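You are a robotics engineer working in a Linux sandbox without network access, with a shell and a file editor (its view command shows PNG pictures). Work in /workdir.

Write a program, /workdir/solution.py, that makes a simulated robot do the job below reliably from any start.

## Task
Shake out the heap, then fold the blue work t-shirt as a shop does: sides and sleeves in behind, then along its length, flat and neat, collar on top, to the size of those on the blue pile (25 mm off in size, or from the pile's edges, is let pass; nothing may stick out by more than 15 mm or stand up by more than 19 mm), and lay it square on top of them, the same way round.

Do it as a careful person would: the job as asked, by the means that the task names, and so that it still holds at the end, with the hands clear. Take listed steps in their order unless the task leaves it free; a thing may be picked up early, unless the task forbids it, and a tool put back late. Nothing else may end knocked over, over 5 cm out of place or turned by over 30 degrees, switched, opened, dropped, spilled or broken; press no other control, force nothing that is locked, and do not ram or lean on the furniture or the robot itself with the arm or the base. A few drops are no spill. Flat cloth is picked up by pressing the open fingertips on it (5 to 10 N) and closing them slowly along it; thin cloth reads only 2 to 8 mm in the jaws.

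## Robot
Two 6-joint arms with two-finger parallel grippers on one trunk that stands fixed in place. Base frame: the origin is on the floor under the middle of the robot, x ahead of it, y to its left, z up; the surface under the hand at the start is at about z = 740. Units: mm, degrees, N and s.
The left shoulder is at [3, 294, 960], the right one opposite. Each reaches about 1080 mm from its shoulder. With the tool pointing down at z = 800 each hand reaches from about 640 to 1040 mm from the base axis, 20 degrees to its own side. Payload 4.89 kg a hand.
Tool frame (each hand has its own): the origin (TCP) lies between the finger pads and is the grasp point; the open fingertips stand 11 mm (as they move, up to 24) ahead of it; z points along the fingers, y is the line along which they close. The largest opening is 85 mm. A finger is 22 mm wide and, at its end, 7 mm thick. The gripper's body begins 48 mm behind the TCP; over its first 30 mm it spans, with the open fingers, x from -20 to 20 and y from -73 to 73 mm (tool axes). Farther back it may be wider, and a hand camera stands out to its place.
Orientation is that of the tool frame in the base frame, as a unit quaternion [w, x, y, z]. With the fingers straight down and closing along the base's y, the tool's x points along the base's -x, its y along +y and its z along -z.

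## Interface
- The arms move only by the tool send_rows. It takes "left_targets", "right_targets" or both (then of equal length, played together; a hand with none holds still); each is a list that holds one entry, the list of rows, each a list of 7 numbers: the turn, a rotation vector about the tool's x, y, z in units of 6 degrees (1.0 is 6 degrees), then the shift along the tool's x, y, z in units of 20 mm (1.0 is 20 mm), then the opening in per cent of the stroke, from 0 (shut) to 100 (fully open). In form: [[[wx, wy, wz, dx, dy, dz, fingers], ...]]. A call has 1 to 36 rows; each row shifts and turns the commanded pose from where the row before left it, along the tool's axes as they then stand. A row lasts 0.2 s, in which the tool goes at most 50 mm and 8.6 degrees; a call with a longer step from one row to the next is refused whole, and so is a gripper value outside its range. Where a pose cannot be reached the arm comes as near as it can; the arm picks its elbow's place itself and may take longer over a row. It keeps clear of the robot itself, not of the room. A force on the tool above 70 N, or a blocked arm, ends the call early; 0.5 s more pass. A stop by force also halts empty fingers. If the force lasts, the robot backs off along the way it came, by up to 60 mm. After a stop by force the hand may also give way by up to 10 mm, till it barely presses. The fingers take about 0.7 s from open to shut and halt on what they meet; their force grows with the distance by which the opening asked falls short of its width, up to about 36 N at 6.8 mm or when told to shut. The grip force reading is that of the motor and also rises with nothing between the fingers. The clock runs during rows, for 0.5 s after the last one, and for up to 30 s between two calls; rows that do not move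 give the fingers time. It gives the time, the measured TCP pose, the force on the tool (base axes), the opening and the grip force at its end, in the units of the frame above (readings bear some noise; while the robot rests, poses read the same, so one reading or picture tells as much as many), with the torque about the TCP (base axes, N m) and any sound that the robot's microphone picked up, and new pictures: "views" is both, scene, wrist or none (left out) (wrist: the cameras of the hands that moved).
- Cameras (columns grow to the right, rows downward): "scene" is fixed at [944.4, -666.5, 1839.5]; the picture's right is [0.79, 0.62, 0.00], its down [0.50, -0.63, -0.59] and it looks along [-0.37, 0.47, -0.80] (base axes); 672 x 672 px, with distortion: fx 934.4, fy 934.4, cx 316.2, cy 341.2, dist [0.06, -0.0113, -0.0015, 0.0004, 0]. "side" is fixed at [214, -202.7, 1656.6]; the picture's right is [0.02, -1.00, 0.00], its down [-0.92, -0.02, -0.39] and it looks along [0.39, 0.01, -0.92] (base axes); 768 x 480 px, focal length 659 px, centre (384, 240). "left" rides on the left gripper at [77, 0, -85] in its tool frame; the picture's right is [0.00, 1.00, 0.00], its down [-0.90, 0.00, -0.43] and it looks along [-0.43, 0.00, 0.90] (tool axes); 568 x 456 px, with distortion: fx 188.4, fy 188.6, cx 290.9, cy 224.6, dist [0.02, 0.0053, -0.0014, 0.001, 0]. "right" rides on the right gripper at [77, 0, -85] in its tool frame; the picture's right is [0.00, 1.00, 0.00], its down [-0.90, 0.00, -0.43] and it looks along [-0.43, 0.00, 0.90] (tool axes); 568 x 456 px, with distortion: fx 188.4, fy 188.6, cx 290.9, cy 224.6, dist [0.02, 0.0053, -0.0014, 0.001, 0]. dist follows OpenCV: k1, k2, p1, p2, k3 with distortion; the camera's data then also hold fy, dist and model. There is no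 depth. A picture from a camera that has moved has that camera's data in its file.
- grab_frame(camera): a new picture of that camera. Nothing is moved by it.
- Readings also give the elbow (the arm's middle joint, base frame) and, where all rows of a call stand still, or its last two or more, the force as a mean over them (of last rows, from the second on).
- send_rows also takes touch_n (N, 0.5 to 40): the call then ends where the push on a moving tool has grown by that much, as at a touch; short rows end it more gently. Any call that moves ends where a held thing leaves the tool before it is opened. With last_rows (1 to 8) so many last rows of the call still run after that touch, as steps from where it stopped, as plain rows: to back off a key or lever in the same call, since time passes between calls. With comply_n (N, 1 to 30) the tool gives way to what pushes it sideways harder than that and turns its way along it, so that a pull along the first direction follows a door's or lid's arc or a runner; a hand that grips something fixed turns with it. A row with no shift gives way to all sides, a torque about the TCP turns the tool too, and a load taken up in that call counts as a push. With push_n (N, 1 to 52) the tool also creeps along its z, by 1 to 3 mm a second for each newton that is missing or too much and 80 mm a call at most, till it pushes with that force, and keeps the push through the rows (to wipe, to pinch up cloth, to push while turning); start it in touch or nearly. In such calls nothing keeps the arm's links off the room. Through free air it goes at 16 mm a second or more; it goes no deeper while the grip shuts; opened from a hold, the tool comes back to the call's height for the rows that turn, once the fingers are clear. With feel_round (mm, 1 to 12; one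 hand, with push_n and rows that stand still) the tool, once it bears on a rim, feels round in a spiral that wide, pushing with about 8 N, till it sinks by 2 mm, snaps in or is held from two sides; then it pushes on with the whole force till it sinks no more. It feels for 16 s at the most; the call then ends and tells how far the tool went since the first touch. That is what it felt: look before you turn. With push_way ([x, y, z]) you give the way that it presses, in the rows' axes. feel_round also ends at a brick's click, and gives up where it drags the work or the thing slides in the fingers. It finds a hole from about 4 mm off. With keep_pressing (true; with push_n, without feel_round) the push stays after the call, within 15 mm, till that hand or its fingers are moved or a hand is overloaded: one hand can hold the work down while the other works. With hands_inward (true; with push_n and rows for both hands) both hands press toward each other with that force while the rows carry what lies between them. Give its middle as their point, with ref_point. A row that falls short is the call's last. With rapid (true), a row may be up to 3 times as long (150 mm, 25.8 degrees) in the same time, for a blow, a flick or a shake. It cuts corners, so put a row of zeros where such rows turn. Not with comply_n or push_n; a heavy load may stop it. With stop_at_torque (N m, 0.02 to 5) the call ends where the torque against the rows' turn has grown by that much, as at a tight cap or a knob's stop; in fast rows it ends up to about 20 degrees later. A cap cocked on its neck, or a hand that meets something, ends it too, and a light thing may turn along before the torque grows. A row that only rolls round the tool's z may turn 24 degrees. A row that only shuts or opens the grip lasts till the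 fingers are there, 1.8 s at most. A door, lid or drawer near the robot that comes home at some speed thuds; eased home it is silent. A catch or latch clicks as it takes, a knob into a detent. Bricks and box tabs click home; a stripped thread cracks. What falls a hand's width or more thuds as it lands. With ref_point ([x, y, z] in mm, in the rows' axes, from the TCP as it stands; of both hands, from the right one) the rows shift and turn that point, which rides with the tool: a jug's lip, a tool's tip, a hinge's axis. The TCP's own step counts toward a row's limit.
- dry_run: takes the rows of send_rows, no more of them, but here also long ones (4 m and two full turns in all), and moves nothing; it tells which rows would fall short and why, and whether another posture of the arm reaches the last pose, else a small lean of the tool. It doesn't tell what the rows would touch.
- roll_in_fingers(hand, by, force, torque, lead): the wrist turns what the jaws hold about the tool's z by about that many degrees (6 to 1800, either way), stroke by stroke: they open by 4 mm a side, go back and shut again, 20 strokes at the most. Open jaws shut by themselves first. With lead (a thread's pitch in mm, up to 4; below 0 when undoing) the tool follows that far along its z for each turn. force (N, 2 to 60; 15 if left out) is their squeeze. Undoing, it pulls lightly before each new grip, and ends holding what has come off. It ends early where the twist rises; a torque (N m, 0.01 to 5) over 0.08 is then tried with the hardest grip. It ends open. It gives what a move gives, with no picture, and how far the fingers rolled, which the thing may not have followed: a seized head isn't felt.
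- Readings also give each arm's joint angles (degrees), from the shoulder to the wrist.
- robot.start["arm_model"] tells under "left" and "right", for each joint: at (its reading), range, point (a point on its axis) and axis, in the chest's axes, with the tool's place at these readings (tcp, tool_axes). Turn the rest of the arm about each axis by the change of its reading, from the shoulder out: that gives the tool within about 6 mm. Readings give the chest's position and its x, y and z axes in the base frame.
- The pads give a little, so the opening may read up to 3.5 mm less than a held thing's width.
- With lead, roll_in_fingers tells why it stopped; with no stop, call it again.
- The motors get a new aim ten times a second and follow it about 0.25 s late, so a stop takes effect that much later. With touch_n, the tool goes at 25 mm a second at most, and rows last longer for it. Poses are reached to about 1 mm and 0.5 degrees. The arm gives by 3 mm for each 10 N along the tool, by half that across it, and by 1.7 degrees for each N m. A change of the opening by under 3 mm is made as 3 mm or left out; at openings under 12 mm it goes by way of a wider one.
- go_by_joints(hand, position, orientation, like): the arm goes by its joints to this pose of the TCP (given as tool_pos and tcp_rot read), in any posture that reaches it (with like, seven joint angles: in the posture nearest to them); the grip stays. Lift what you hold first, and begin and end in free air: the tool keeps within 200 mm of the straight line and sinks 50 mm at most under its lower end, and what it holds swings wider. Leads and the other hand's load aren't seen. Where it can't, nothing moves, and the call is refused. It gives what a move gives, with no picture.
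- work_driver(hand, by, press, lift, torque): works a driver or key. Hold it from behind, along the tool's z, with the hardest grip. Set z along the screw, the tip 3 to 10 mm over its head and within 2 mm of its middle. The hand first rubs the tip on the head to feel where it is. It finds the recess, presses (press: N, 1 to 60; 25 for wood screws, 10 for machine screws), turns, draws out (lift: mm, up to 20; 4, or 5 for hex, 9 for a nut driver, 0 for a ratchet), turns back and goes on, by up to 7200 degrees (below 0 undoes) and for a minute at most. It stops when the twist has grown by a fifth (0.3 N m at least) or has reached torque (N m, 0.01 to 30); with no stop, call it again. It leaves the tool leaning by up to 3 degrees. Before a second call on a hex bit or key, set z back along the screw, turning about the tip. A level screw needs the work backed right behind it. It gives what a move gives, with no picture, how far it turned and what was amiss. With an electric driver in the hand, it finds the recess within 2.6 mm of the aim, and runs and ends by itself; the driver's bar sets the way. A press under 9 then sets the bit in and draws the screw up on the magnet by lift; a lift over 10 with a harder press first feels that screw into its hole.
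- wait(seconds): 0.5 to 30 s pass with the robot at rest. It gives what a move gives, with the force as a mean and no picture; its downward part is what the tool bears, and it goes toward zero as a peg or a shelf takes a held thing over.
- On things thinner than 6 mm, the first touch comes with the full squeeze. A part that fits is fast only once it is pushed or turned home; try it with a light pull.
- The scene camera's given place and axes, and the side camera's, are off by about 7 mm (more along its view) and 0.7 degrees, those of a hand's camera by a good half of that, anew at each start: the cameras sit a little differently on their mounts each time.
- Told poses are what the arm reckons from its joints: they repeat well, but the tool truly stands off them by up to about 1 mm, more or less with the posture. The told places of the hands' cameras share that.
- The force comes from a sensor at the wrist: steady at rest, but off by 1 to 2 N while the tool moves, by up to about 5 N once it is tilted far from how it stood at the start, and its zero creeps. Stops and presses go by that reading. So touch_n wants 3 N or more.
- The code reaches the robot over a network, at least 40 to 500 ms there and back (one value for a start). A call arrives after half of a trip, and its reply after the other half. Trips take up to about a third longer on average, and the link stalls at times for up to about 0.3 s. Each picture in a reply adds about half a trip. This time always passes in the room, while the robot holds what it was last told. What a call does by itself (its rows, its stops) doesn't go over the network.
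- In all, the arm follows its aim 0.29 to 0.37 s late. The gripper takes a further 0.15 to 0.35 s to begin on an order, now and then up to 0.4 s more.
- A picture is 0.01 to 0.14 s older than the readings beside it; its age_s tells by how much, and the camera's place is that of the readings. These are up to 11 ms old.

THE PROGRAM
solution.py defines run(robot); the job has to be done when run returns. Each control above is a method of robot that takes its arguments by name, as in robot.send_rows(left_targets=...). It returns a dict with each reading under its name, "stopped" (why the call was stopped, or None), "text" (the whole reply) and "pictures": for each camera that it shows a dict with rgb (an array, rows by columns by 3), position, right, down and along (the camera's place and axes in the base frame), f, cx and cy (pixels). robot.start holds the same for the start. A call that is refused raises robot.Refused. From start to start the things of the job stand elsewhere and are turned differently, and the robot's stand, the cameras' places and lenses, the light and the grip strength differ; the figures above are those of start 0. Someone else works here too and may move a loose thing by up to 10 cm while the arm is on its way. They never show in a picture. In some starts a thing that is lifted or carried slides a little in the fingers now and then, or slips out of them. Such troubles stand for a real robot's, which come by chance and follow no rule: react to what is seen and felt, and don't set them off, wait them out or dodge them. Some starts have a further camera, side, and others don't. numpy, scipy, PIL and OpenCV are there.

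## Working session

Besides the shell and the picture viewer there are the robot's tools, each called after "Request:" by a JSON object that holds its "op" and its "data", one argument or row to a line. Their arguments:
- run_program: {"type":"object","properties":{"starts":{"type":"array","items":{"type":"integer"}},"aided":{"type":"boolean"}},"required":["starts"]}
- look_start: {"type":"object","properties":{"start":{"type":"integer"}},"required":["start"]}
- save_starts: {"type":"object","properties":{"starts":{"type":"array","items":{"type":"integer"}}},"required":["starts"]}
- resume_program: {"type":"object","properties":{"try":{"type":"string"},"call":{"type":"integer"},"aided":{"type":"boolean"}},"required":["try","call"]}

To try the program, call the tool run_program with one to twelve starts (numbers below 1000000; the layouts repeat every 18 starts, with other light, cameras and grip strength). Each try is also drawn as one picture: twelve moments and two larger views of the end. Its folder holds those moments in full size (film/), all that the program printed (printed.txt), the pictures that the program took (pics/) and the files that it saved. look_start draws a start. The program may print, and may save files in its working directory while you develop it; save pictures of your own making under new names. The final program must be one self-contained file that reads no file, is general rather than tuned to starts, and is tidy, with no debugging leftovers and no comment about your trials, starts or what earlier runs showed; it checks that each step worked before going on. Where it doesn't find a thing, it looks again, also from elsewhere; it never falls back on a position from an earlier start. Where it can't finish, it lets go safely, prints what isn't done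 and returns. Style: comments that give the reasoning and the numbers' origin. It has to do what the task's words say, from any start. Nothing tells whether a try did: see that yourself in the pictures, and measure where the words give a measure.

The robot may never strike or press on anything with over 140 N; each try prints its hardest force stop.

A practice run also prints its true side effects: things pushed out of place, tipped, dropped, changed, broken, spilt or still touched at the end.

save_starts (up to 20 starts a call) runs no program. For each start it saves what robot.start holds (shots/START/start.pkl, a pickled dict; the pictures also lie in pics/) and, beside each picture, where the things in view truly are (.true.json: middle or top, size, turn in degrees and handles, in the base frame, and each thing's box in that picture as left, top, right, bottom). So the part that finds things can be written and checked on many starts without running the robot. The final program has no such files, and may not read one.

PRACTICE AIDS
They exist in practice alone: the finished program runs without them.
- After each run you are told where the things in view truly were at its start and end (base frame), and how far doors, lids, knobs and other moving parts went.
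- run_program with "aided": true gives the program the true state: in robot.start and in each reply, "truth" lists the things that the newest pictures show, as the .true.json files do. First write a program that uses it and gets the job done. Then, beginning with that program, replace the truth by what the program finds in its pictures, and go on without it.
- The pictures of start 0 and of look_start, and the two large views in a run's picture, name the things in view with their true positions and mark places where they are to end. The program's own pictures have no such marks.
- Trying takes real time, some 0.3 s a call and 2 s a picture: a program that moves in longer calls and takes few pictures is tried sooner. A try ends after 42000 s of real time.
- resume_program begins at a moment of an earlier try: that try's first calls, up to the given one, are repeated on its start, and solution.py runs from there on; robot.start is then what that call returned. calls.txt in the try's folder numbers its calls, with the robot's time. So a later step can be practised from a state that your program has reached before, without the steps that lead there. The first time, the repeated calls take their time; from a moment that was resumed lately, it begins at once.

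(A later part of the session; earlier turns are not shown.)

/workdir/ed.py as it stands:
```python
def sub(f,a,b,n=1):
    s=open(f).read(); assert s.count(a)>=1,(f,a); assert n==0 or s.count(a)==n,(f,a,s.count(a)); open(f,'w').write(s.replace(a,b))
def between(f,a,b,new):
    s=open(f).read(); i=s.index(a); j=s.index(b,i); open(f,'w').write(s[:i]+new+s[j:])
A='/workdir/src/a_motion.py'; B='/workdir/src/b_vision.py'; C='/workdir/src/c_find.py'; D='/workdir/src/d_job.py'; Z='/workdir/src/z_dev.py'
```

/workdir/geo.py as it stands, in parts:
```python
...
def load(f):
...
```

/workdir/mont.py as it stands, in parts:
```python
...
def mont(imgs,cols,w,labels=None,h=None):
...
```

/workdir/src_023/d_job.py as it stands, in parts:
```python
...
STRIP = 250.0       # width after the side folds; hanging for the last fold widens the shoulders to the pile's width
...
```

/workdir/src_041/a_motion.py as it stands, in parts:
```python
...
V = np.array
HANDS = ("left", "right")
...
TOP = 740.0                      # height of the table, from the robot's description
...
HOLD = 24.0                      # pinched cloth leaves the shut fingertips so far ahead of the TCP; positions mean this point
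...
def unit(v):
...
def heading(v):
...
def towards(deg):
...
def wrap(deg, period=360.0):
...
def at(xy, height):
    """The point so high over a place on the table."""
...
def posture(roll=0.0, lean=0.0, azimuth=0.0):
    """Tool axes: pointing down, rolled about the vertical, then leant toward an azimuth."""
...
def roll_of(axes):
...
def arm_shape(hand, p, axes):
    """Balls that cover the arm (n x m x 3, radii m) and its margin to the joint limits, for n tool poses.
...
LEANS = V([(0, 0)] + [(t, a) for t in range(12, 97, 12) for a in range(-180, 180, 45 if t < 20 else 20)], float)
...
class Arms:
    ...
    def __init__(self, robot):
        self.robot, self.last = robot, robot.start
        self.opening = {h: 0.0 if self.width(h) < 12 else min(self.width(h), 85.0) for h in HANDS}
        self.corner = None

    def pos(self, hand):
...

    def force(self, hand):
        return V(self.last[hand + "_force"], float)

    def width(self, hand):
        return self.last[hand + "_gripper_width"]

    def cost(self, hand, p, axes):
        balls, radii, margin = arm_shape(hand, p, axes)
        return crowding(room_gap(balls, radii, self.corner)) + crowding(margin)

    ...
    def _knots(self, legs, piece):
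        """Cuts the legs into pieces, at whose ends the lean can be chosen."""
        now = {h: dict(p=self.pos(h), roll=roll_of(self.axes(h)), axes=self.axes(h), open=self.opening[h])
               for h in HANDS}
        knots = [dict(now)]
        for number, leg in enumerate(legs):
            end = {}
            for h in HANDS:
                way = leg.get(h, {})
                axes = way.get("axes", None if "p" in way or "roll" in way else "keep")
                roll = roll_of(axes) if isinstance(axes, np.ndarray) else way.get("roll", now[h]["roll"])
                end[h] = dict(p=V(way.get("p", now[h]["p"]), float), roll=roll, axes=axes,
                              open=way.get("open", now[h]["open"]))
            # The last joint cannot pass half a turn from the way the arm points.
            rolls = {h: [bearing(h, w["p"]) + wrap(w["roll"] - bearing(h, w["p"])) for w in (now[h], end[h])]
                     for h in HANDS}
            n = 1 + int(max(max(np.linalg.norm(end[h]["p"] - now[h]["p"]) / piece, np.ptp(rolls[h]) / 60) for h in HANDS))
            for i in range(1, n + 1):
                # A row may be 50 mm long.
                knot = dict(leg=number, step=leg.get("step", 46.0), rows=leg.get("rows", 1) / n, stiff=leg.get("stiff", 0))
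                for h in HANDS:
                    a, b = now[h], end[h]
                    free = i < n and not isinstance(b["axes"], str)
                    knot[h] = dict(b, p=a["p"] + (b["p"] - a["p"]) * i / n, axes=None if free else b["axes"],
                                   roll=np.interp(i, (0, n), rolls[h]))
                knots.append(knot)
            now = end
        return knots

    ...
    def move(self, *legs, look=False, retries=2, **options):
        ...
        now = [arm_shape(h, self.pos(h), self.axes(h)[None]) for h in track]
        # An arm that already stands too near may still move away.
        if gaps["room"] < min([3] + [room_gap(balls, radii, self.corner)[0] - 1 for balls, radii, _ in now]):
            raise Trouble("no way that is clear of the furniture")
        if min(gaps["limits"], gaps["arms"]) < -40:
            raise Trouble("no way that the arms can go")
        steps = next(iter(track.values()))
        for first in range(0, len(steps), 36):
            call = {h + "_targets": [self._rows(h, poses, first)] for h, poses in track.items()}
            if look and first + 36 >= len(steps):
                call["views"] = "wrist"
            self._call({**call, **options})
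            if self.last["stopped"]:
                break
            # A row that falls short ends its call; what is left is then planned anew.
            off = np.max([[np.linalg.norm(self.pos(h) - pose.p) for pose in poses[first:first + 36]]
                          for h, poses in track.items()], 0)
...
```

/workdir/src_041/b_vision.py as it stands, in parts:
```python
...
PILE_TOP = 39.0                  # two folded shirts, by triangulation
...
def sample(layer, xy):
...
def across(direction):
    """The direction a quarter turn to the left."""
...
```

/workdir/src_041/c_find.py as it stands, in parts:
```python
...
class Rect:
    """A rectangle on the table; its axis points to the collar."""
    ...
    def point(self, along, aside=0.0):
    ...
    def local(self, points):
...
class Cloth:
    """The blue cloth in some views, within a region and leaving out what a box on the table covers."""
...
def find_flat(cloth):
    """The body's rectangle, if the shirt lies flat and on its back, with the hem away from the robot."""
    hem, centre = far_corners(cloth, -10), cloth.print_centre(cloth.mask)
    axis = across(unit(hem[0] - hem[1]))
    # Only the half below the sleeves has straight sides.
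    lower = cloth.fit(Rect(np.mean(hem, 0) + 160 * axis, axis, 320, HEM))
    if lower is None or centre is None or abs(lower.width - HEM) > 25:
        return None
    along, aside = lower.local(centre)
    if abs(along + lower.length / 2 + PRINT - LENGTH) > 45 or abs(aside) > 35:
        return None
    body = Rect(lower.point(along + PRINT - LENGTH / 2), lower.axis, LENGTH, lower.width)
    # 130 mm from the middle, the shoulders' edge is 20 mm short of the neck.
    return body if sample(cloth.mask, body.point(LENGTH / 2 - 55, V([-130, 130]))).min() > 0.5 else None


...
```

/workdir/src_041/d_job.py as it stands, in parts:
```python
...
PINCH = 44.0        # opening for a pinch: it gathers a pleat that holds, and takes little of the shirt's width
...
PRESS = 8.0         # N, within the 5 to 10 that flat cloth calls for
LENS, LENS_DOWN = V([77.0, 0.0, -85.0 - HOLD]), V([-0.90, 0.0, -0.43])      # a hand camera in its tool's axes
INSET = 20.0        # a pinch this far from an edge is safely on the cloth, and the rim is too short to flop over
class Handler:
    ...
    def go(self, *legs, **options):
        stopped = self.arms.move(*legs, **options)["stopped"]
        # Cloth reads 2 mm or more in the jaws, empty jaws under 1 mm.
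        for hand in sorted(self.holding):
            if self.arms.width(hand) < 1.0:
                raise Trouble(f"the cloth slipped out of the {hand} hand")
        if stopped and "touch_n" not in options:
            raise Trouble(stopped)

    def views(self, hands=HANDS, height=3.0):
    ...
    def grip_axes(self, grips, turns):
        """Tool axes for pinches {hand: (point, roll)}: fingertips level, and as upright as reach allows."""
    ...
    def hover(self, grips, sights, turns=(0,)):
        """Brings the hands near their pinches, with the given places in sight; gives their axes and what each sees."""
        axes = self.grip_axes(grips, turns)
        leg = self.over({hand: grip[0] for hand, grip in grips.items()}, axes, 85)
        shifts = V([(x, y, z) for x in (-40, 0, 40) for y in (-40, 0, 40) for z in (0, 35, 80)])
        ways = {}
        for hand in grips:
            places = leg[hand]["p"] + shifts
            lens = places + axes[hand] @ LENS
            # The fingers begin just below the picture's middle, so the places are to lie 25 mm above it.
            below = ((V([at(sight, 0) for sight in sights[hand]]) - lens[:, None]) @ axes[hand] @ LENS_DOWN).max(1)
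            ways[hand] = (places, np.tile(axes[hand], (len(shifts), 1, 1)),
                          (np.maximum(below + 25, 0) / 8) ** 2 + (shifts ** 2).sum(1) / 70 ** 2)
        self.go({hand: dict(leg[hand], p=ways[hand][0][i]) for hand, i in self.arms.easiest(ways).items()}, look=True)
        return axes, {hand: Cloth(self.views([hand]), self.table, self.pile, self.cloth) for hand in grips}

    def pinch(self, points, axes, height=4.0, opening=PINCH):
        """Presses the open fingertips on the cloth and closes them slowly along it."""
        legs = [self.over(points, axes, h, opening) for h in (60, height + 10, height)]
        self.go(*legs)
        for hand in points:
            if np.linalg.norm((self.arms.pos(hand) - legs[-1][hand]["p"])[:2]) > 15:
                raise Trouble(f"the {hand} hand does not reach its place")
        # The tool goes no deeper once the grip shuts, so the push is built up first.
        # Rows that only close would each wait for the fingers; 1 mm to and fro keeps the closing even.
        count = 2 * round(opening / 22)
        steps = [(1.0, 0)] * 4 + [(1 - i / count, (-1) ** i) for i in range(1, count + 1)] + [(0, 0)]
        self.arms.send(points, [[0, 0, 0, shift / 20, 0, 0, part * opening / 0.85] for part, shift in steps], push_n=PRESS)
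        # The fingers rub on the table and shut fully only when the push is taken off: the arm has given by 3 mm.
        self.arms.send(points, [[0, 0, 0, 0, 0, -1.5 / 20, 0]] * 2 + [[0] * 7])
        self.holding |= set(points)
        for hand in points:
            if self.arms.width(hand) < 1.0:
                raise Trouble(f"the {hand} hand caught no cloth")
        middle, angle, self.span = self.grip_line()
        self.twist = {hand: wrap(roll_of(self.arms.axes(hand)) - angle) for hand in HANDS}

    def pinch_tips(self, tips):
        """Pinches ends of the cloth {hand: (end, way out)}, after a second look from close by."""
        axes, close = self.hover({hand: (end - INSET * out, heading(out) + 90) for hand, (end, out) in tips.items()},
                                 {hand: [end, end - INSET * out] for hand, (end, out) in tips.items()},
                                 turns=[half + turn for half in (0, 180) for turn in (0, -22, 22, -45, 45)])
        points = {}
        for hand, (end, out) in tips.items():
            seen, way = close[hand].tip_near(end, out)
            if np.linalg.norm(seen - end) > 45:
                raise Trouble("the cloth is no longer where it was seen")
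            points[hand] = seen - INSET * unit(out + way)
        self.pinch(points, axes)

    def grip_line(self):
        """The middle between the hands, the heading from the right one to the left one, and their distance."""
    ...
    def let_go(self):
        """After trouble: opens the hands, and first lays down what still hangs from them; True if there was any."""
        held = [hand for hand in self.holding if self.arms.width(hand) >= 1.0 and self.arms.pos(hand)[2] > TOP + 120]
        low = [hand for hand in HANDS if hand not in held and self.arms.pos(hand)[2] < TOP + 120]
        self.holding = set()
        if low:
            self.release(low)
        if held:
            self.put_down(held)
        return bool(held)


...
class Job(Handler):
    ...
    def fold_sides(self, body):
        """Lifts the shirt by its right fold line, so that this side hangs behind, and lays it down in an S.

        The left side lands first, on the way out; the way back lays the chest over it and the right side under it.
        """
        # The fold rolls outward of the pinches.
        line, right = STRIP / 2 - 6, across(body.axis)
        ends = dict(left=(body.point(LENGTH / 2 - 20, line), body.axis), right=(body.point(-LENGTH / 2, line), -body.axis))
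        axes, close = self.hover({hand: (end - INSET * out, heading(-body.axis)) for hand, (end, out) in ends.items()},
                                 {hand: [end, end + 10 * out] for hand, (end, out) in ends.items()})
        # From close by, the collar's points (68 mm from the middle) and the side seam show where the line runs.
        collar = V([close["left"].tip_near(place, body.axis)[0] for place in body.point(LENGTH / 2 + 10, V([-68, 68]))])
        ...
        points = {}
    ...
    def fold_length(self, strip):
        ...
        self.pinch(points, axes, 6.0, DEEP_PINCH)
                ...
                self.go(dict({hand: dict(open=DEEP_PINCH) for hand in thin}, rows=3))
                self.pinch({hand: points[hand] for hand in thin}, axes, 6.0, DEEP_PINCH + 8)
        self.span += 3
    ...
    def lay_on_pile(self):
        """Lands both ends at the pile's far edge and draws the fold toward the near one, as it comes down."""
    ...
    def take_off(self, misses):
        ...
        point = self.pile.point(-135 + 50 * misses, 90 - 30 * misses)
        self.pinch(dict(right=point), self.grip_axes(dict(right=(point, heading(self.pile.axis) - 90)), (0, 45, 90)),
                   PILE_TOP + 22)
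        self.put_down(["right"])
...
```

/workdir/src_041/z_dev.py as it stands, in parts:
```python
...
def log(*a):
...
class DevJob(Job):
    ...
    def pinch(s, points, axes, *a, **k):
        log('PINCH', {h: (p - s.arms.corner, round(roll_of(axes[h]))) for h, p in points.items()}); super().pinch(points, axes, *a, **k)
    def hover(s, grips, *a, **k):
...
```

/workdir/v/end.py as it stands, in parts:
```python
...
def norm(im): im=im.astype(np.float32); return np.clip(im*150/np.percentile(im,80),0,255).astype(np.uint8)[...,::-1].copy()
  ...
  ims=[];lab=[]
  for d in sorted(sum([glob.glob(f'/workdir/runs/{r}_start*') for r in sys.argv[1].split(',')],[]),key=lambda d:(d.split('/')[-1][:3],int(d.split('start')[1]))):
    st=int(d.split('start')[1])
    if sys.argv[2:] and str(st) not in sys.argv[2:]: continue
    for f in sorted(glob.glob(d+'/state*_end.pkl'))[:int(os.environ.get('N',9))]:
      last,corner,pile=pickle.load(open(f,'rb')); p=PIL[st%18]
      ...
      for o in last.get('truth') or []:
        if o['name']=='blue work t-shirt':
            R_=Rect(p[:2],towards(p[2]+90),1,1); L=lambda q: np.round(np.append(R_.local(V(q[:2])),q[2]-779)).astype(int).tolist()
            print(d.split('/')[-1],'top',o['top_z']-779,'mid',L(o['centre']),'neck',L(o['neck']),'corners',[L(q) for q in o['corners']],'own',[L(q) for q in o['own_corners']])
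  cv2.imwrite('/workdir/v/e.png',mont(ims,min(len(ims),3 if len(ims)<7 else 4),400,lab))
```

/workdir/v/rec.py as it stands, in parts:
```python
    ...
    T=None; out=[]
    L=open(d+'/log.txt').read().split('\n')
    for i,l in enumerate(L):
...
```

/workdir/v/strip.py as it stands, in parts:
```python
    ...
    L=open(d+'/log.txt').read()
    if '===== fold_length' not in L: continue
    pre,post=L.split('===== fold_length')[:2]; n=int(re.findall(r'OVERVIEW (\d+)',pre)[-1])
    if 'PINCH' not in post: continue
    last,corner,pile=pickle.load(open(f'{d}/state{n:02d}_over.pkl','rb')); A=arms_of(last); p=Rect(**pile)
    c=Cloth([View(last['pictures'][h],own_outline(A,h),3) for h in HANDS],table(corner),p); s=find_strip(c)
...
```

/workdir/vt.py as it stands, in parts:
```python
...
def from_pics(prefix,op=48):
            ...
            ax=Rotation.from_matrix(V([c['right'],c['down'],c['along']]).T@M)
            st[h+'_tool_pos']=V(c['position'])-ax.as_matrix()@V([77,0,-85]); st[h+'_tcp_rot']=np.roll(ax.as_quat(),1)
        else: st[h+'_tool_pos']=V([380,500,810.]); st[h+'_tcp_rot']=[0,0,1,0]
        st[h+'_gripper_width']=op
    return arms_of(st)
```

View /workdir/v/e.png

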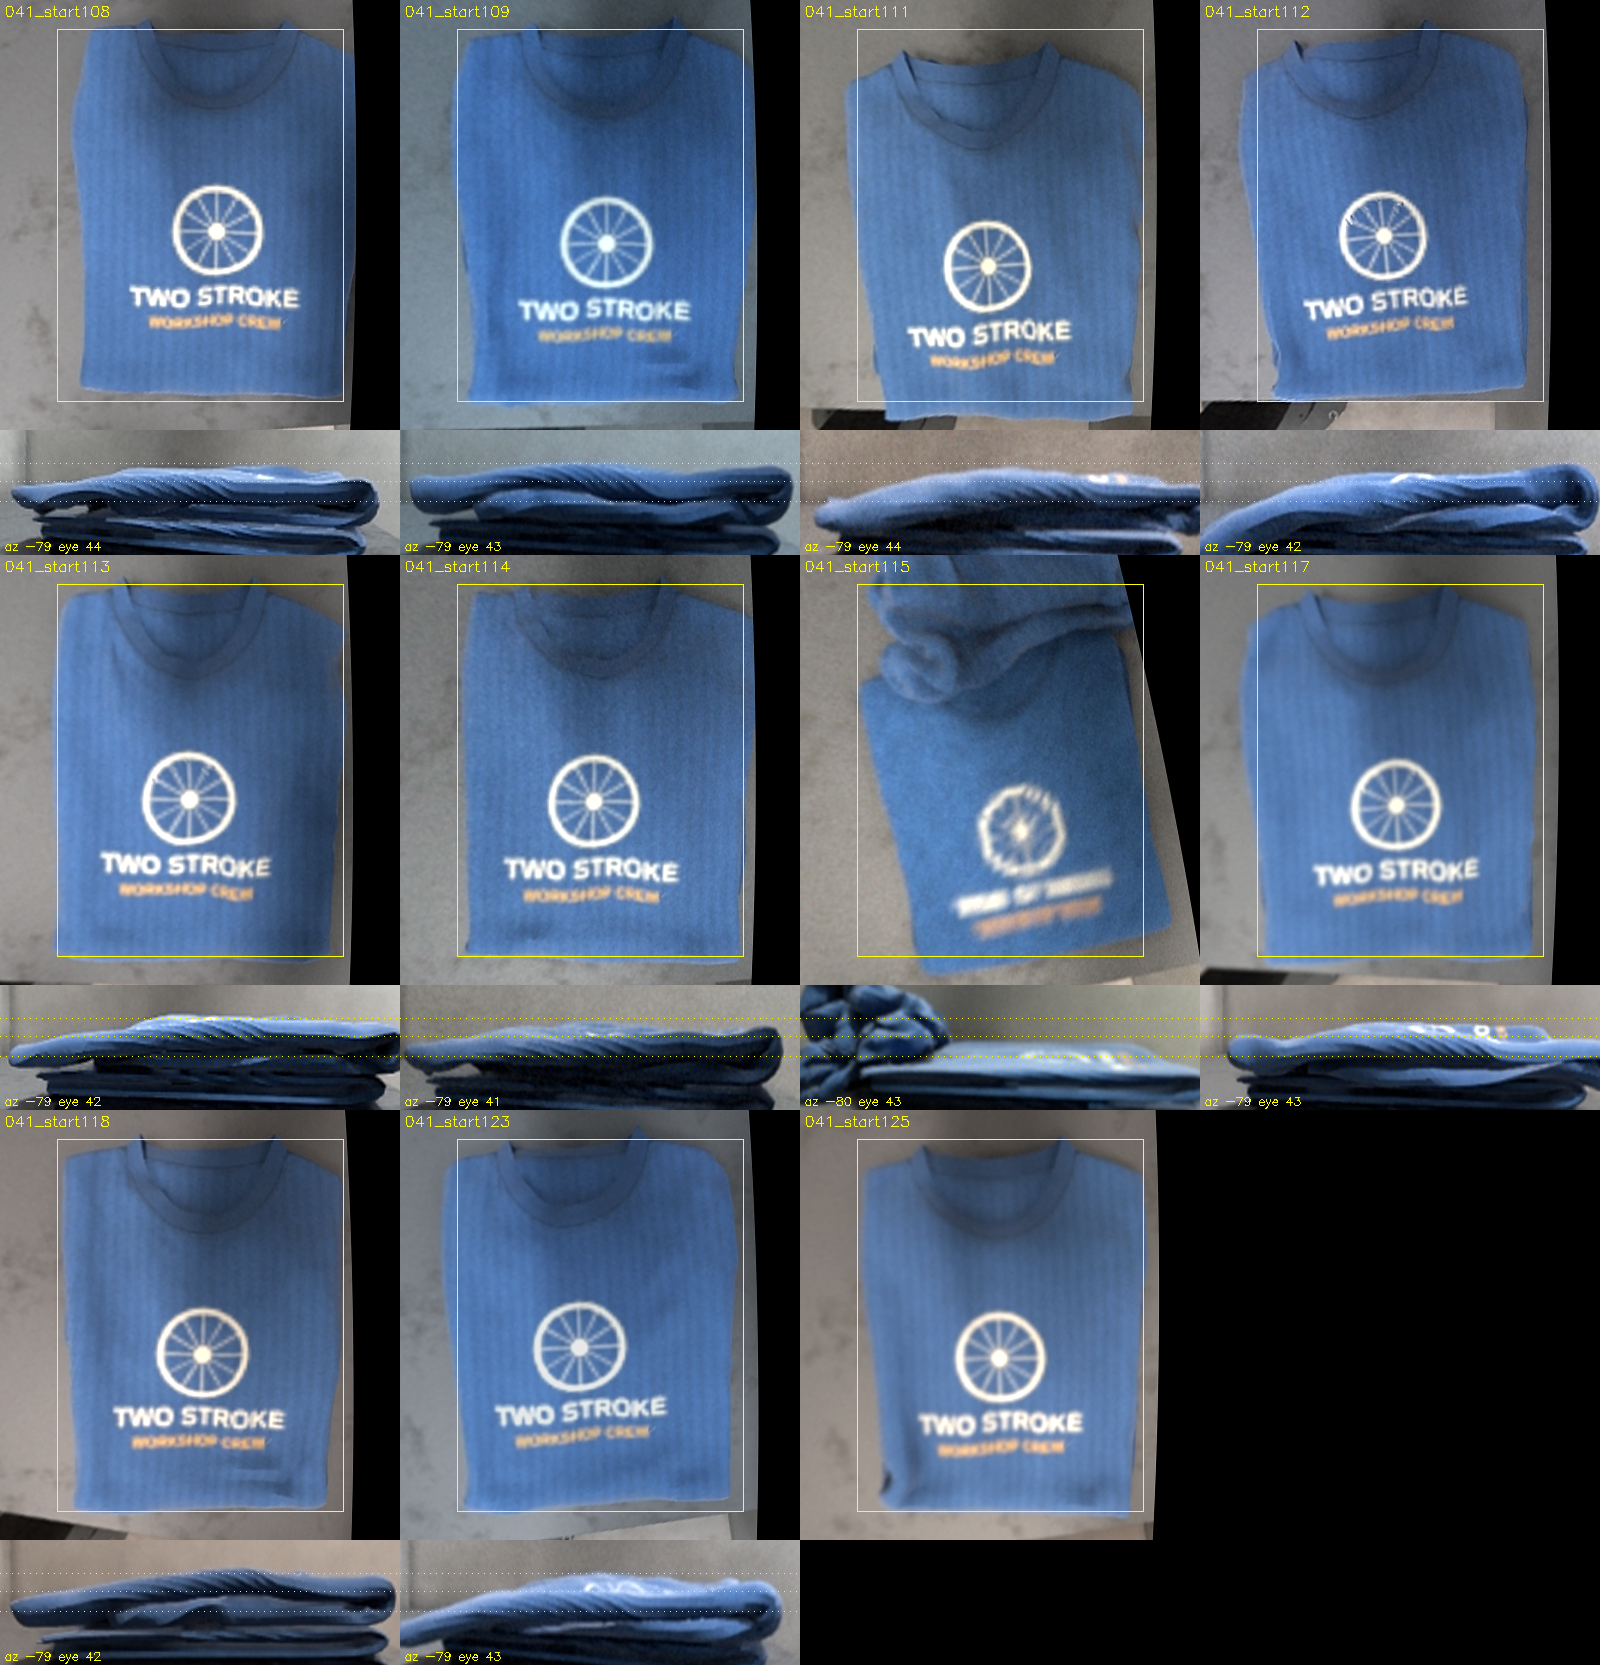

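```bash
cd /workdir; cat > v/lat.py <<'E'
import sys,os,re; sys.path.insert(0,'/workdir')
from vt import *
from v.t2 import PIL
rows=[]
for d in sorted(sum([glob.glob(f'/workdir/runs/{r}_start*') for r in sys.argv[1].split(',')],[])):
    st=int(d.split('start')[1]); L=open(d+'/log.txt').read()
    ends=sorted(glob.glob(d+'/state*_end.pkl'))
    if not ends or '===== fold_length' not in L: continue
    n=int(os.path.basename(ends[0])[5:7])-1
    f=f'{d}/state{n:02d}_over.pkl'
    last,corner,pile=pickle.load(open(f,'rb')); P=Rect(**pile)
    seg=L[L.index('===== fold_length'):]; seg=seg[:seg.index('=====',10)]
    m=re.findall(r"send \{\}\n.*\n\s+left \[(.*?)\].*w (\S+).*\n\s+right \[(.*?)\].*w (\S+)",seg)[-1]
    l,r=[V([float(x) for x in m[i].split()])[:2]+corner for i in (0,2)]
    G=Rect((l+r)/2,-across(unit(l-r)),0,0)
    T=lambda last:[o for o in last['truth'] if o['name']=='blue work t-shirt'][0]
    if not last.get('truth'): continue
    def desc(R,o):
        c=R.local(V(o['corners'])[:,:2]); c=c[np.argsort(-c[:,0])]; h=R.local(V(o['own_corners'])[:2,:2])
        return [c[:2,1].mean(),R.local(V(o['neck'][:2]))[1],R.local(V(o['neck'][:2]))[0],h[:,1].mean(),c[2:,1].mean(),c[2:,0].mean()]
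    e=T(pickle.load(open(ends[0],'rb'))[0])
    if e['top_z']>779+55: continue
    a,b=desc(G,T(last)),desc(P,e)
    lean=re.findall(r"'limits': (-?\d+).*lean \{'left': (\d+), 'right': (\d+)",seg)
    print(d[-12:],st%18,'strip sh,neck,nlen,hem',np.round(a[:4]).astype(int),'end sh,neck,nlen,hem,fold,fl',np.round(b).astype(int),'w',m[1],m[3],'lean',*[x for x in lean[-2]],'top',e['top_z']-779, 'pile',round(heading(P.axis)))
    rows.append(a+b+[float(lean[-2][1])])
R=V(rows); print(R.mean(0),R.std(0)); print(np.corrcoef(R[:,[0,1,3,6,7,9,12]].T).round(2)*100)
E
python v/lat.py 038,039,041
```

```text
/038_start61 7 strip sh,neck,nlen,hem [  3   6 375  11] end sh,neck,nlen,hem,fold,fl [ -16   -2  202  -10    6 -161] w 6.8 6.5 lean 32 80 12 top 37.0 pile 5
/038_start72 0 strip sh,neck,nlen,hem [ 17  20 374  18] end sh,neck,nlen,hem,fold,fl [   1   10  206   -1    5 -162] w 6.8 7.3 lean 46 68 0 top 38.0 pile -6
/038_start74 2 strip sh,neck,nlen,hem [  2  19 362   4] end sh,neck,nlen,hem,fold,fl [  14   28  190   -7    2 -168] w 7.1 7.1 lean 43 24 24 top 40.0 pile -4
/038_start75 3 strip sh,neck,nlen,hem [  9   8 370   4] end sh,neck,nlen,hem,fold,fl [  15   13  204    1    8 -166] w 7.2 7.5 lean 68 60 12 top 40.0 pile 1
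/038_start77 5 strip sh,neck,nlen,hem [  9  19 368  -3] end sh,neck,nlen,hem,fold,fl [   0   35  190  -11    4 -165] w 7.2 4.8 lean 30 72 0 top 42.0 pile 2
/038_start85 13 strip sh,neck,nlen,hem [  3  15 371   0] end sh,neck,nlen,hem,fold,fl [  10   24  198    4    2 -167] w 6.2 5.9 lean 74 48 12 top 41.0 pile 7
/038_start86 14 strip sh,neck,nlen,hem [  1   2 368  -7] end sh,neck,nlen,hem,fold,fl [  12    4  200   12    5 -169] w 6.4 6.8 lean 56 36 24 top 40.0 pile -6
/038_start87 15 strip sh,neck,nlen,hem [ 14  14 365  -1] end sh,neck,nlen,hem,fold,fl [  31   23  195    1    4 -160] w 6.8 7.2 lean 48 56 12 top 38.0 pile -9
/038_start88 16 strip sh,neck,nlen,hem [  1  10 364  -2] end sh,neck,nlen,hem,fold,fl [   3   11  190   -2    0 -163] w 6.4 7.2 lean 30 72 12 top 40.0 pile 4
039_start100 10 strip sh,neck,nlen,hem [ -7  10 370  -1] end sh,neck,nlen,hem,fold,fl [  18   23  195   -5    5 -169] w 8.5 6.8 lean 89 48 12 top 37.0 pile 10
039_start105 15 strip sh,neck,nlen,hem [  6  16 370  11] end sh,neck,nlen,hem,fold,fl [   7   35  200    1    2 -166] w 6.0 8.0 lean 49 56 12 top 39.0 pile -8
039_start107 17 strip sh,neck,nlen,hem [ 16  26 372 -13] end sh,neck,nlen,hem,fold,fl [  14   34  204  -14    3 -167] w 6.5 7.1 lean 64 48 0 top 42.0 pile -10
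/039_start73 1 strip sh,neck,nlen,hem [ -5  11 365  -6] end sh,neck,nlen,hem,fold,fl [  21   34  187    0    0 -167] w 7.2 7.2 lean 54 68 12 top 40.0 pile -2
/039_start83 11 strip sh,neck,nlen,hem [  2  23 363   3] end sh,neck,nlen,hem,fold,fl [   5   32  195  -15    2 -164] w 6.2 6.6 lean 43 60 36 top 41.0 pile 1
/039_start84 12 strip sh,neck,nlen,hem [  1   1 361   1] end sh,neck,nlen,hem,fold,fl [  -6   -4  186    1    1 -164] w 6.5 6.8 lean 26 72 24 top 38.0 pile 2
/039_start92 2 strip sh,neck,nlen,hem [ -1   0 365  -3] end sh,neck,nlen,hem,fold,fl [  19    6  200   13    4 -167] w 7.6 7.6 lean 44 32 24 top 33.0 pile -4
/039_start93 3 strip sh,neck,nlen,hem [ -6   8 366   8] end sh,neck,nlen,hem,fold,fl [  27   30  191   23    8 -164] w 7.2 6.8 lean 57 60 12 top 38.0 pile 1
/039_start94 4 strip sh,neck,nlen,hem [ 32  26 381  30] end sh,neck,nlen,hem,fold,fl [  16   54  231   36   11 -169] w 6.9 6.9 lean 77 60 24 top 45.0 pile -1
/039_start96 6 strip sh,neck,nlen,hem [  2   3 367   8] end sh,neck,nlen,hem,fold,fl [  15   14  191    4    4 -165] w 6.7 8.9 lean 75 60 12 top 38.0 pile -6
/039_start97 7 strip sh,neck,nlen,hem [ 35  12 372  -4] end sh,neck,nlen,hem,fold,fl [  11   25  204  -15    6 -160] w 7.5 6.4 lean 25 72 0 top 45.0 pile 6
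/039_start99 9 strip sh,neck,nlen,hem [ -3  13 364  -3] end sh,neck,nlen,hem,fold,fl [  18   26  196   12    9 -167] w 7.2 6.5 lean 67 48 12 top 36.0 pile 2
041_start108 0 strip sh,neck,nlen,hem [  8  11 377  11] end sh,neck,nlen,hem,fold,fl [ -17   -3  197  -22   -4 -173] w 6.4 7.1 lean 38 68 0 top 35.0 pile -5
041_start109 1 strip sh,neck,nlen,hem [  2   9 369   0] end sh,neck,nlen,hem,fold,fl [ -11    2  192    2    1 -170] w 7.7 6.8 lean 55 56 12 top 40.0 pile -2
041_start111 3 strip sh,neck,nlen,hem [  7  18 370   5] end sh,neck,nlen,hem,fold,fl [   9   21  171   -9  -14 -191] w 8.1 7.2 lean 60 60 12 top 38.0 pile 1
041_start112 4 strip sh,neck,nlen,hem [ -7  15 370   1] end sh,neck,nlen,hem,fold,fl [  20   40  193    8   -8 -167] w 6.3 6.3 lean 44 56 24 top 44.0 pile 0
041_start113 5 strip sh,neck,nlen,hem [ 19  10 373  -4] end sh,neck,nlen,hem,fold,fl [  -7    7  188  -22    7 -178] w 6.5 6.5 lean 33 72 0 top 39.0 pile 2
041_start114 6 strip sh,neck,nlen,hem [ 12  23 366  -3] end sh,neck,nlen,hem,fold,fl [ -12   14  188  -23    3 -174] w 6.8 8.0 lean 48 60 12 top 37.0 pile -5
041_start117 9 strip sh,neck,nlen,hem [  4   6 376  11] end sh,neck,nlen,hem,fold,fl [  15   29  179   15   -3 -190] w 6.4 6.4 lean 60 48 12 top 34.0 pile 2
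041_start118 10 strip sh,neck,nlen,hem [  2   0 369  -8] end sh,neck,nlen,hem,fold,fl [ -15  -15  197  -14    1 -172] w 6.8 8.0 lean 75 48 12 top 43.0 pile 11
041_start123 15 strip sh,neck,nlen,hem [ 13   9 370  -5] end sh,neck,nlen,hem,fold,fl [  20   20  199  -15    3 -170] w 6.2 6.2 lean 57 56 12 top 38.0 pile -7
041_start125 17 strip sh,neck,nlen,hem [ -5   5 368  -6] end sh,neck,nlen,hem,fold,fl [   3   16  188   -9   -1 -172] w 7.2 7.6 lean 63 54 0 top 46.0 pile -10
[   6.1   11.9  369.2    1.9    2.7 -297.7    7.6   18.8  195.    -2.     2.5 -168.7   57.4] [10.   7.3  4.5  8.5  6.6  5.  12.7 14.9  9.9 13.3  4.9  7.1 12.4]
[[100.  44.  26.  -8.  17. -15.  31.]
 [ 44. 100.  24.  10.  66. -11.   6.]
 [ 26.  24. 100.  -2.  22.  47.  21.]
 [ -8.  10.  -2. 100.  65.  55. -40.]
 [ 17.  66.  22.  65. 100.  38. -10.]
 [-15. -11.  47.  55.  38. 100. -28.]
 [ 31.   6.  21. -40. -10. -28. 100.]]
```

```bash
cd /workdir; for d in 038_start61 039_start97 041_start115; do grep OVERVIEW runs/$d/log.txt | head -4 | cut -c1-75; done; grep -A8 'nudge_pile' runs/041_start115/log.txt | grep -v truth | head -5 | cut -c1-170; diff <(grep -A9 'def nudge_pile' src_038/d_job.py) <(grep -A9 'def nudge_pile' src/d_job.py); python - <<'E'
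from vt import *
from v.t2 import TAB,PIL
for i in range(18):
    p=Rect(V(PIL[i][:2])-8.6*towards(PIL[i][2]+90),towards(PIL[i][2]+90),1,1)
    print(i,round(arm_shape("left", at(p.point(210,80),39+372), posture(-90, *LEANS.T))[2].max()),end='; ')
print()
for c,a in (((506.3,-554.3),0),((495,-556),5.5)):
    p=Rect(c,towards(a),1,1); m=arm_shape("left", at(p.point(210,80),39+372), posture(-90, *LEANS.T))[2]; print(m.max(),LEANS[m.argmax()])
E
```

```text
OVERVIEW 1 corner [274. 340.] pile [ 528.8 -552.3] -11.5 345 274 area 39084
OVERVIEW 2 corner [274. 340.] pile [ 510.9 -555.9] -3.8 342 276 area 39104.
OVERVIEW 3 corner [274. 340.] pile [ 489.7 -562.7] 5.4 343 277 area 39088.0
OVERVIEW 7 corner [274. 340.] pile [ 490.  -562.3] 5.4 344 277 area 230560.
OVERVIEW 1 corner [272. 338.] pile [ 524.9 -548.4] -12.1 342 273 area 37308
OVERVIEW 2 corner [272. 338.] pile [ 503.9 -553.9] -3.3 340 275 area 34196.
OVERVIEW 3 corner [272. 338.] pile [ 483.3 -559. ] 6.3 341 276 area 36908.0
OVERVIEW 7 corner [272. 338.] pile [ 483.  -560.2] 6.2 341 276 area 221652.
OVERVIEW 1 corner [276. 342.] pile [ 533.8 -547.3] -11.9 345 277 area 32232
OVERVIEW 2 corner [276. 342.] pile [ 520.3 -550.2] -6.1 345 278 area 32548.
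OVERVIEW 3 corner [276. 342.] pile [ 506.3 -554.3] -0.1 345 277 area 32644.
OVERVIEW 6 corner [276. 342.] pile [ 506.3 -554.3] -0.1 345 277 area 242152
===== nudge_pile 11:53:02
  -- rows 38 {'room': 77, 'limits': 192, 'arms': 421} lean {'left': 10, 'right': 10} cpu 0.0
     real 10 clock 31.1  
      left [ 219.5 -150.4  525.5] err [ 0.5 -0.4 -0.5] F [0.1, -0.3, -0.5] w 50.3 0.0
      right [ 451.2 -780.5  109.5] err [-0.8 -0.3 -0.5] F [-0.2, -0.1, -0.5] w 0.0 34.5
4c4
<         start, end = [self.pile.point(self.pile.length / 2 + ahead, 112 + aside) for ahead, aside in ((50, 0), (-PUSH, 35))]
---
>         start, end = [self.pile.point(self.pile.length / 2 + ahead, 112 + aside) for ahead, aside in ((50, 0), (-30, 35))]
0 57; 1 172; 2 213; 3 198; 4 211; 5 48; 6 145; 7 -146; 8 191; 9 202; 10 189; 11 159; 12 37; 13 190; 14 207; 15 179; 16 123; 17 175; 
-37.591211510094126 [ 84. -60.]
15.553302516774238 [ 84. -60.]
```

```bash
cd /workdir; ls runs/*/peek*.pkl | sed 's/runs\///' | tr '\n' ' ' | cut -c1-1500
```

```text
036_start55/peek01_half.pkl 036_start55/peek02_up.pkl 036_start55/peek03_hang.pkl 036_start55/peek04_taut.pkl 
```

```bash
cd /workdir; python - <<'E'
from vt import *
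ims=[]
for n in ('02_up','03_hang'):
    last,p=pickle.load(open(f'runs/036_start55/peek{n}.pkl','rb'))
    for c in ('scene','left','right'): ims.append(p[c]['rgb'][...,::-1].copy())
cv2.imwrite('v/a.png',mont(ims,3,450,None) if 0 else mont(ims,3,450,list('abcdef')))
E
```

```text
(no output)
```

View /workdir/v/a.png

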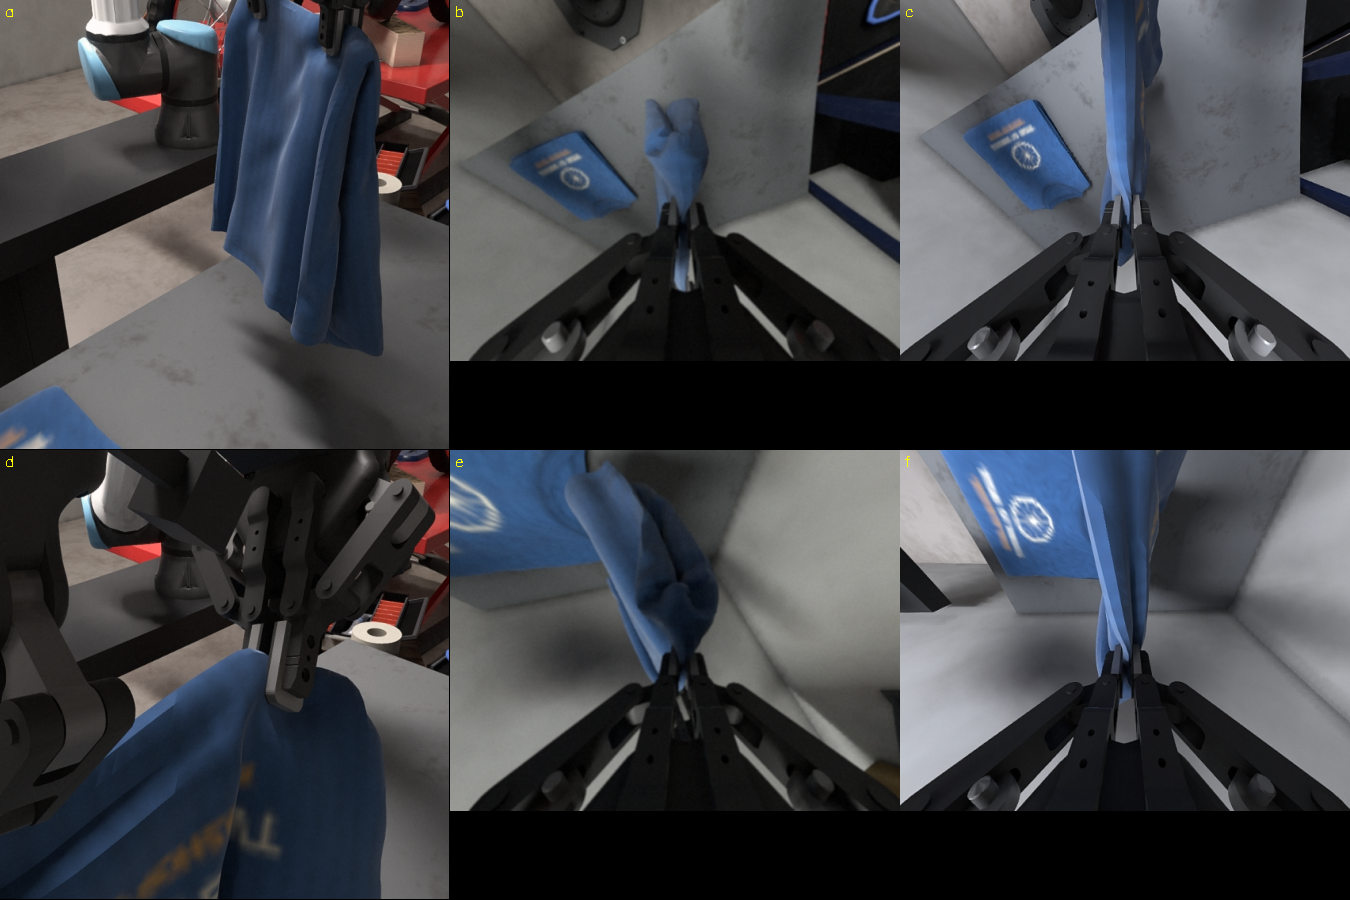

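```bash
cd /workdir; python - <<'E'
from ed import *
# the grip stays shut when a call ended before its opening rows
sub(A,'''        now = {h: dict(p=self.pos(h), roll=roll_of(self.axes(h)), axes=self.axes(h), open=self.opening[h])
               for h in HANDS}''','''        # Jaws that are shut stay so, even if a call that ended early was to open them.
        now = {h: dict(p=self.pos(h), roll=roll_of(self.axes(h)), axes=self.axes(h),
                       open=0.0 if self.shut(h) else self.opening[h]) for h in HANDS}''')
sub(A,'''{h: 0.0 if self.width(h) < 12 else min(self.width(h), 85.0) for h in HANDS}''','''{h: min(self.width(h), 85.0) for h in HANDS}''')
sub(A,'''    def force(self, hand):
        return V(self.last[hand + "_force"], float)

''','')
sub(A,'''    def cost(self, hand, p, axes):''','''    def shut(self, hand):
        """Even four plies read under 10 mm."""
        return self.width(hand) < 12

    def cost(self, hand, p, axes):''')
sub(D,'''        held = [hand for hand in self.holding if self.arms.width(hand) >= 1.0 and self.arms.pos(hand)[2] > TOP + 120]
        low = [hand for hand in HANDS if hand not in held and self.arms.pos(hand)[2] < TOP + 120]''','''        low = [hand for hand in HANDS if self.arms.pos(hand)[2] < TOP + 120]
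        held = [hand for hand in HANDS if hand not in low and self.arms.shut(hand) and self.arms.width(hand) >= EMPTY]''')
sub(D,'''        # Cloth reads 2 mm or more in the jaws, empty jaws under 1 mm.
''','')
sub(D,'''self.arms.width(hand) < 1.0''','''self.arms.width(hand) < EMPTY''',2)
sub(D,'''LENS, LENS_DOWN =''','''EMPTY = 1.0         # cloth reads 2 mm or more in the jaws, empty jaws about 0
LENS, LENS_DOWN =''')
# the lean is chosen for the place that is really pinched
sub(D,"gives their axes and what each sees","gives their rolls and what each sees")
sub(D,'''        return axes, {hand: Cloth(self.views([hand]), self.table, self.pile, self.cloth) for hand in grips}''','''        return ({hand: roll_of(axes[hand]) for hand in grips},
                {hand: Cloth(self.views([hand]), self.table, self.pile, self.cloth) for hand in grips})''')
sub(D,'''    def pinch(self, points, axes, height=4.0, opening=PINCH):
        """Presses the open fingertips on the cloth and closes them slowly along it."""
''','''    def pinch(self, points, rolls, height=4.0, opening=PINCH, turns=(0,)):
        """Presses the open fingertips on the cloth and closes them slowly along it."""
        axes = self.grip_axes({hand: (point, rolls[hand]) for hand, point in points.items()}, turns)
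''')
sub(D,'axes, close = self.hover(','rolls, close = self.hover(',3)
s=open(D).read().split('\n')
for i,l in enumerate(s):
    if 'rolls, close = self.hover(' in l:
        j=i+1
        while s[j].startswith(' '*33): s[j]=' '+s[j]; j+=1
open(D,'w').write('\n'.join(s))
sub(D,'self.pinch(points, axes','self.pinch(points, rolls',3)
sub(D,'in thin}, axes,','in thin}, rolls,')
sub(D,'''        self.pinch(dict(right=point), self.grip_axes(dict(right=(point, heading(self.pile.axis) - 90)), (0, 45, 90)),
                   PILE_TOP + 22)''','''        self.pinch(dict(right=point), dict(right=heading(self.pile.axis) - 90), PILE_TOP + 22, turns=(0, 45, 90))''')
sub(Z,'round(roll_of(axes[h]))','round(axes[h])')
# fold line in the middle
sub(D,'''        # The fold rolls outward of the pinches.
        line, right = STRIP / 2 - 6, across(body.axis)''','''        line, right = STRIP / 2, across(body.axis)''')
sub(D,'495','501',2)
sub(C,'sample(cloth.mask, body.point(','sample(cloth.mask | ~cloth.seen, body.point(')
E
grep -n "def first_grip" -A32 src/d_job.py
cat > v/lat2.py <<'E'
import sys,os,re; sys.path.insert(0,'/workdir')
from vt import *
exec(open('/workdir/src/d_job.py').read())
rows=[]
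class Stop(Exception): pass
for d in sorted(sum([glob.glob(f'/workdir/runs/{r}_start*') for r in sys.argv[1].split(',')],[])):
    st=int(d.split('start')[1]); L=open(d+'/log.txt').read()
    ends=sorted(glob.glob(d+'/state*_end.pkl'))
    if not ends or '===== fold_length' not in L: continue
    n=int(os.path.basename(ends[0])[5:7])-1
    last,corner,pile=pickle.load(open(f'{d}/state{n:02d}_hover.pkl','rb')); P=Rect(**pile)
    seg=L[L.index('===== fold_length'):]; seg=seg[:seg.index('=====',10)]
    m=re.findall(r"send \{\}\n.*\n\s+left \[(.*?)\].*w (\S+).*\n\s+right \[(.*?)\].*w (\S+)",seg)[-1]
    l,r=[V([float(x) for x in m[i].split()])[:2]+corner for i in (0,2)]
    G=Rect((l+r)/2,-across(unit(l-r)),0,0)
    T=lambda last:[o for o in last['truth'] if o['name']=='blue work t-shirt'][0]
    e=T(pickle.load(open(ends[0],'rb'))[0]); s=T(pickle.load(open(f'{d}/state{n:02d}_over.pkl','rb'))[0])
    if e['top_z']>779+55: continue
    class F:
        Refused=KeyError
        def send_rows(s,**k):
            st=dict(s.start)
            for h in HANDS:
                p=V(st[h+'_tool_pos'],float); R=Rotation.from_quat(np.roll(st[h+'_tcp_rot'],-1))
                for r in k[h+'_targets'][0]:
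                    p=p+R.apply(V(r[3:6])*20); R=R*Rotation.from_rotvec(V(r[:3])*6,degrees=True); tr[h].append((p+HOLD*R.as_matrix()[:,2],R.as_matrix()))
                st[h+'_tool_pos']=p; st[h+'_tcp_rot']=np.roll(R.as_quat(),1)
            s.start=st; return st
    tr={h:[] for h in HANDS}
    rb=F(); rb.start=dict(last); j=Job(rb); j.arms.corner=corner; j.pile=P
    for h,p in zip(HANDS,(l,r)): rb.start[h+'_tool_pos']=at(p,5)-HOLD*j.arms.axes(h)[:,2]; rb.start[h+'_gripper_width']=7
    mid,ang,j.span=j.grip_line(); j.span+=3; j.twist={h:wrap(roll_of(j.arms.axes(h))-ang) for h in HANDS}
    j.lay_on_pile()
    k=np.argmin([np.linalg.norm((a[0]+b[0])/2-at(P.point(200),39+330)) for a,b in zip(*tr.values())])
    ft=[]
    for h in HANDS:
        z=tr[h][k][1][:,2]; x=tr[h][k][1][:,0]; ft+=[np.degrees(np.arcsin(z[:2]@across(P.axis))),np.degrees(np.arctan2(z[:2]@P.axis,-z[2]))]
    dn=P.local(V(e['neck'][:2]))[1]-G.local(V(s['neck'][:2]))[1]; dm=P.local(V(e['centre'][:2]))[1]-G.local(V(s['centre'][:2]))[1]
    print(d[-12:],st%18,np.round(ft),round(dn),round(dm),round(P.local(V(e['neck'][:2]))[0]-G.local(V(s['neck'][:2]))[0])); rows.append(ft+[int(d.split('/')[-1][:3])>=41,1,dn,dm])
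R=V(rows,float)
for y in (-2,-1):
    c,res,*_=np.linalg.lstsq(R[:,:6],R[:,y],rcond=None); print((c*100).round(),(np.sqrt(np.diag(np.linalg.inv(R[:,:6].T@R[:,:6]))*res/(len(R)-6))*100).round(),np.sqrt(res/(len(R)-6)), np.sqrt(np.linalg.lstsq(R[:,4:6],R[:,y],rcond=None)[1]/(len(R)-2)))
E
python v/lat2.py 038,039,041
```

```text
239:    def first_grip(self, cloth):
240-        """The end to lift the shirt by: one that the left hand reaches, and that has not failed before."""
241-        score = lobe_score(cloth) if self.best_end is None else cloth.points @ towards(self.best_end)
242-        self.best_end = None
243-        for _ in range(8):
244-            end, out = cloth.tip(score - sum(1000 * (np.linalg.norm(cloth.points - p, axis=1) < 70) for p in self.tried))
245-            self.tried.append(end)
246-            if self.arms.effort("left", at(end, 6)) < 15:
247-                return end, out
248-        raise Trouble("no end of the shirt is within reach")
249-
250-    def spread(self, cloth):
251-        """Finds the two sleeves, shakes the shirt out by them and lays it down with the hem away from the robot.
252-
253-        Hanging from a sleeve, the lowest part is the other sleeve or the far corner of the hem. Held by that as
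254-        well and laid down, either the hem lies open or the other sleeve sticks out ahead, near the right hand.
255-        """
256-        self.pinch_tips(dict(left=self.first_grip(cloth)))
257-        anchor = self.spot(150, -60)
258-        self.go(dict(left=dict(p=at(self.arms.pos("left"), 130)), right=self.lookout("right", 219, -900)),
259-                dict(left=dict(p=at(self.spot(400, -540), 766), roll=0)), dict(left={}, rows=2),
260-                dict(left=dict(p=at(self.spot(360, -480), 666))),
261-                dict(left=dict(p=at(anchor, 306)), right=self.lookout("right", 300, -600)), look=True)
262-        self.tried, self.covered = [], False
263-        cloth = self.loose_cloth(["right"])
264-        end = cloth.tip(cloth.points @ unit(self.spot(400, -540) - anchor))
265-        for _ in range(3):
266-            self.pinch_tips(dict(right=end))
267-            self.shake_and_lay()
268-            cloth = self.loose_cloth(["right"])
269-            end = cloth.tip(cloth.points @ towards(-20))
270-            # The sleeves' ends are 700 mm apart. With less, or with the far part near the left hand, it has no sleeve.
271-            far = cloth.points[cloth.points[:, 0] > cloth.points[:, 0].max() - 60].mean(0)
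/038_start61 7 [-53.  51.  -0.  -0.] -8 -3 -174
/038_start72 0 [-24.  56.   0.   0.] -10 -6 -168
/038_start74 2 [-7. 23. -8.  9.] 8 4 -172
/038_start75 3 [-1. 60.  0. -0.] 5 1 -166
/038_start77 5 [-38.  61.  -0.  -0.] 16 0 -178
/038_start85 13 [-5. 44. -0. -0.] 9 2 -173
/038_start86 14 [ 3. 32.  0.  0.] 2 2 -168
/038_start87 15 [-8. 43.  0.  0.] 9 3 -170
/038_start88 16 [-23.  70.   0.  -0.] 1 -2 -174
039_start100 10 [-7. 44. -0.  0.] 13 5 -175
039_start105 15 [-9. 47.  0. -0.] 19 6 -170
039_start107 17 [-7. 44. -0. -0.] 8 6 -167
/039_start73 1 [-14.  47.  -8.   9.] 23 9 -179
/039_start83 11 [-17.  54.  -0.  -0.] 9 1 -169
/039_start84 12 [-50.  53.  -0.  -0.] -5 -2 -176
/039_start92 2 [-4. 23.  1.  8.] 5 4 -165
/039_start93 3 [-1. 60. -0. 12.] 22 11 -175
/039_start94 4 [ 1. 60.  0. -0.] 27 4 -151
/039_start96 6 [-12.  59.  -8.   9.] 11 1 -176
/039_start97 7 [-53.  50.   0.   0.] 13 1 -168
/039_start99 9 [-1. 44.  0.  0.] 13 7 -169
041_start108 0 [-24.  56.   0.   0.] -14 -13 -180
041_start109 1 [-14.  47.  -8.   9.] -7 -5 -178
041_start111 3 [-1. 60.  0.  0.] 3 -7 -199
041_start112 4 [ 0. 44.  0.  0.] 25 4 -178
041_start113 5 [-31.  58.  -0.  -0.] -3 -7 -184
041_start114 6 [-13.  59.  -8.   9.] -9 -10 -178Traceback (most recent call last):
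  File "/workdir/v/lat2.py", line 11, in <module>
    last,corner,pile=pickle.load(open(f'{d}/state{n:02d}_hover.pkl','rb')); P=Rect(**pile)
                                 ~~~~^^^^^^^^^^^^^^^^^^^^^^^^^^^^^^^^^^^^
FileNotFoundError: [Errno 2] No such file or directory: '/workdir/runs/041_start115/state10_hover.pkl'
```

```bash
cd /workdir; sed -i "s/^    last,corner,pile=pickle.load(open(f'{d}\/state{n:02d}_hover.pkl'/    if not os.path.exists(f'{d}\/state{n:02d}_hover.pkl'): continue\n&/" v/lat2.py; python v/lat2.py 038,039,041 | tail -6
```

```text
041_start117 9 [-1. 44.  0. -0.] 22 0 -197
041_start118 10 [-8. 43. -0. -0.] -15 -9 -171
041_start123 15 [-9. 43.  0.  0.] 11 -1 -171
041_start125 17 [-7. 44. -0.  0.] 11 0 -181
[  32.    6.   34.   14. -814. 1093.] [ 14.  20. 110.  83. 446. 988.] [11.1] [11.5]
[  13.   -9.   39.   35. -762.  880.] [  5.   7.  38.  29. 155. 344.] [3.9] [4.6]
```

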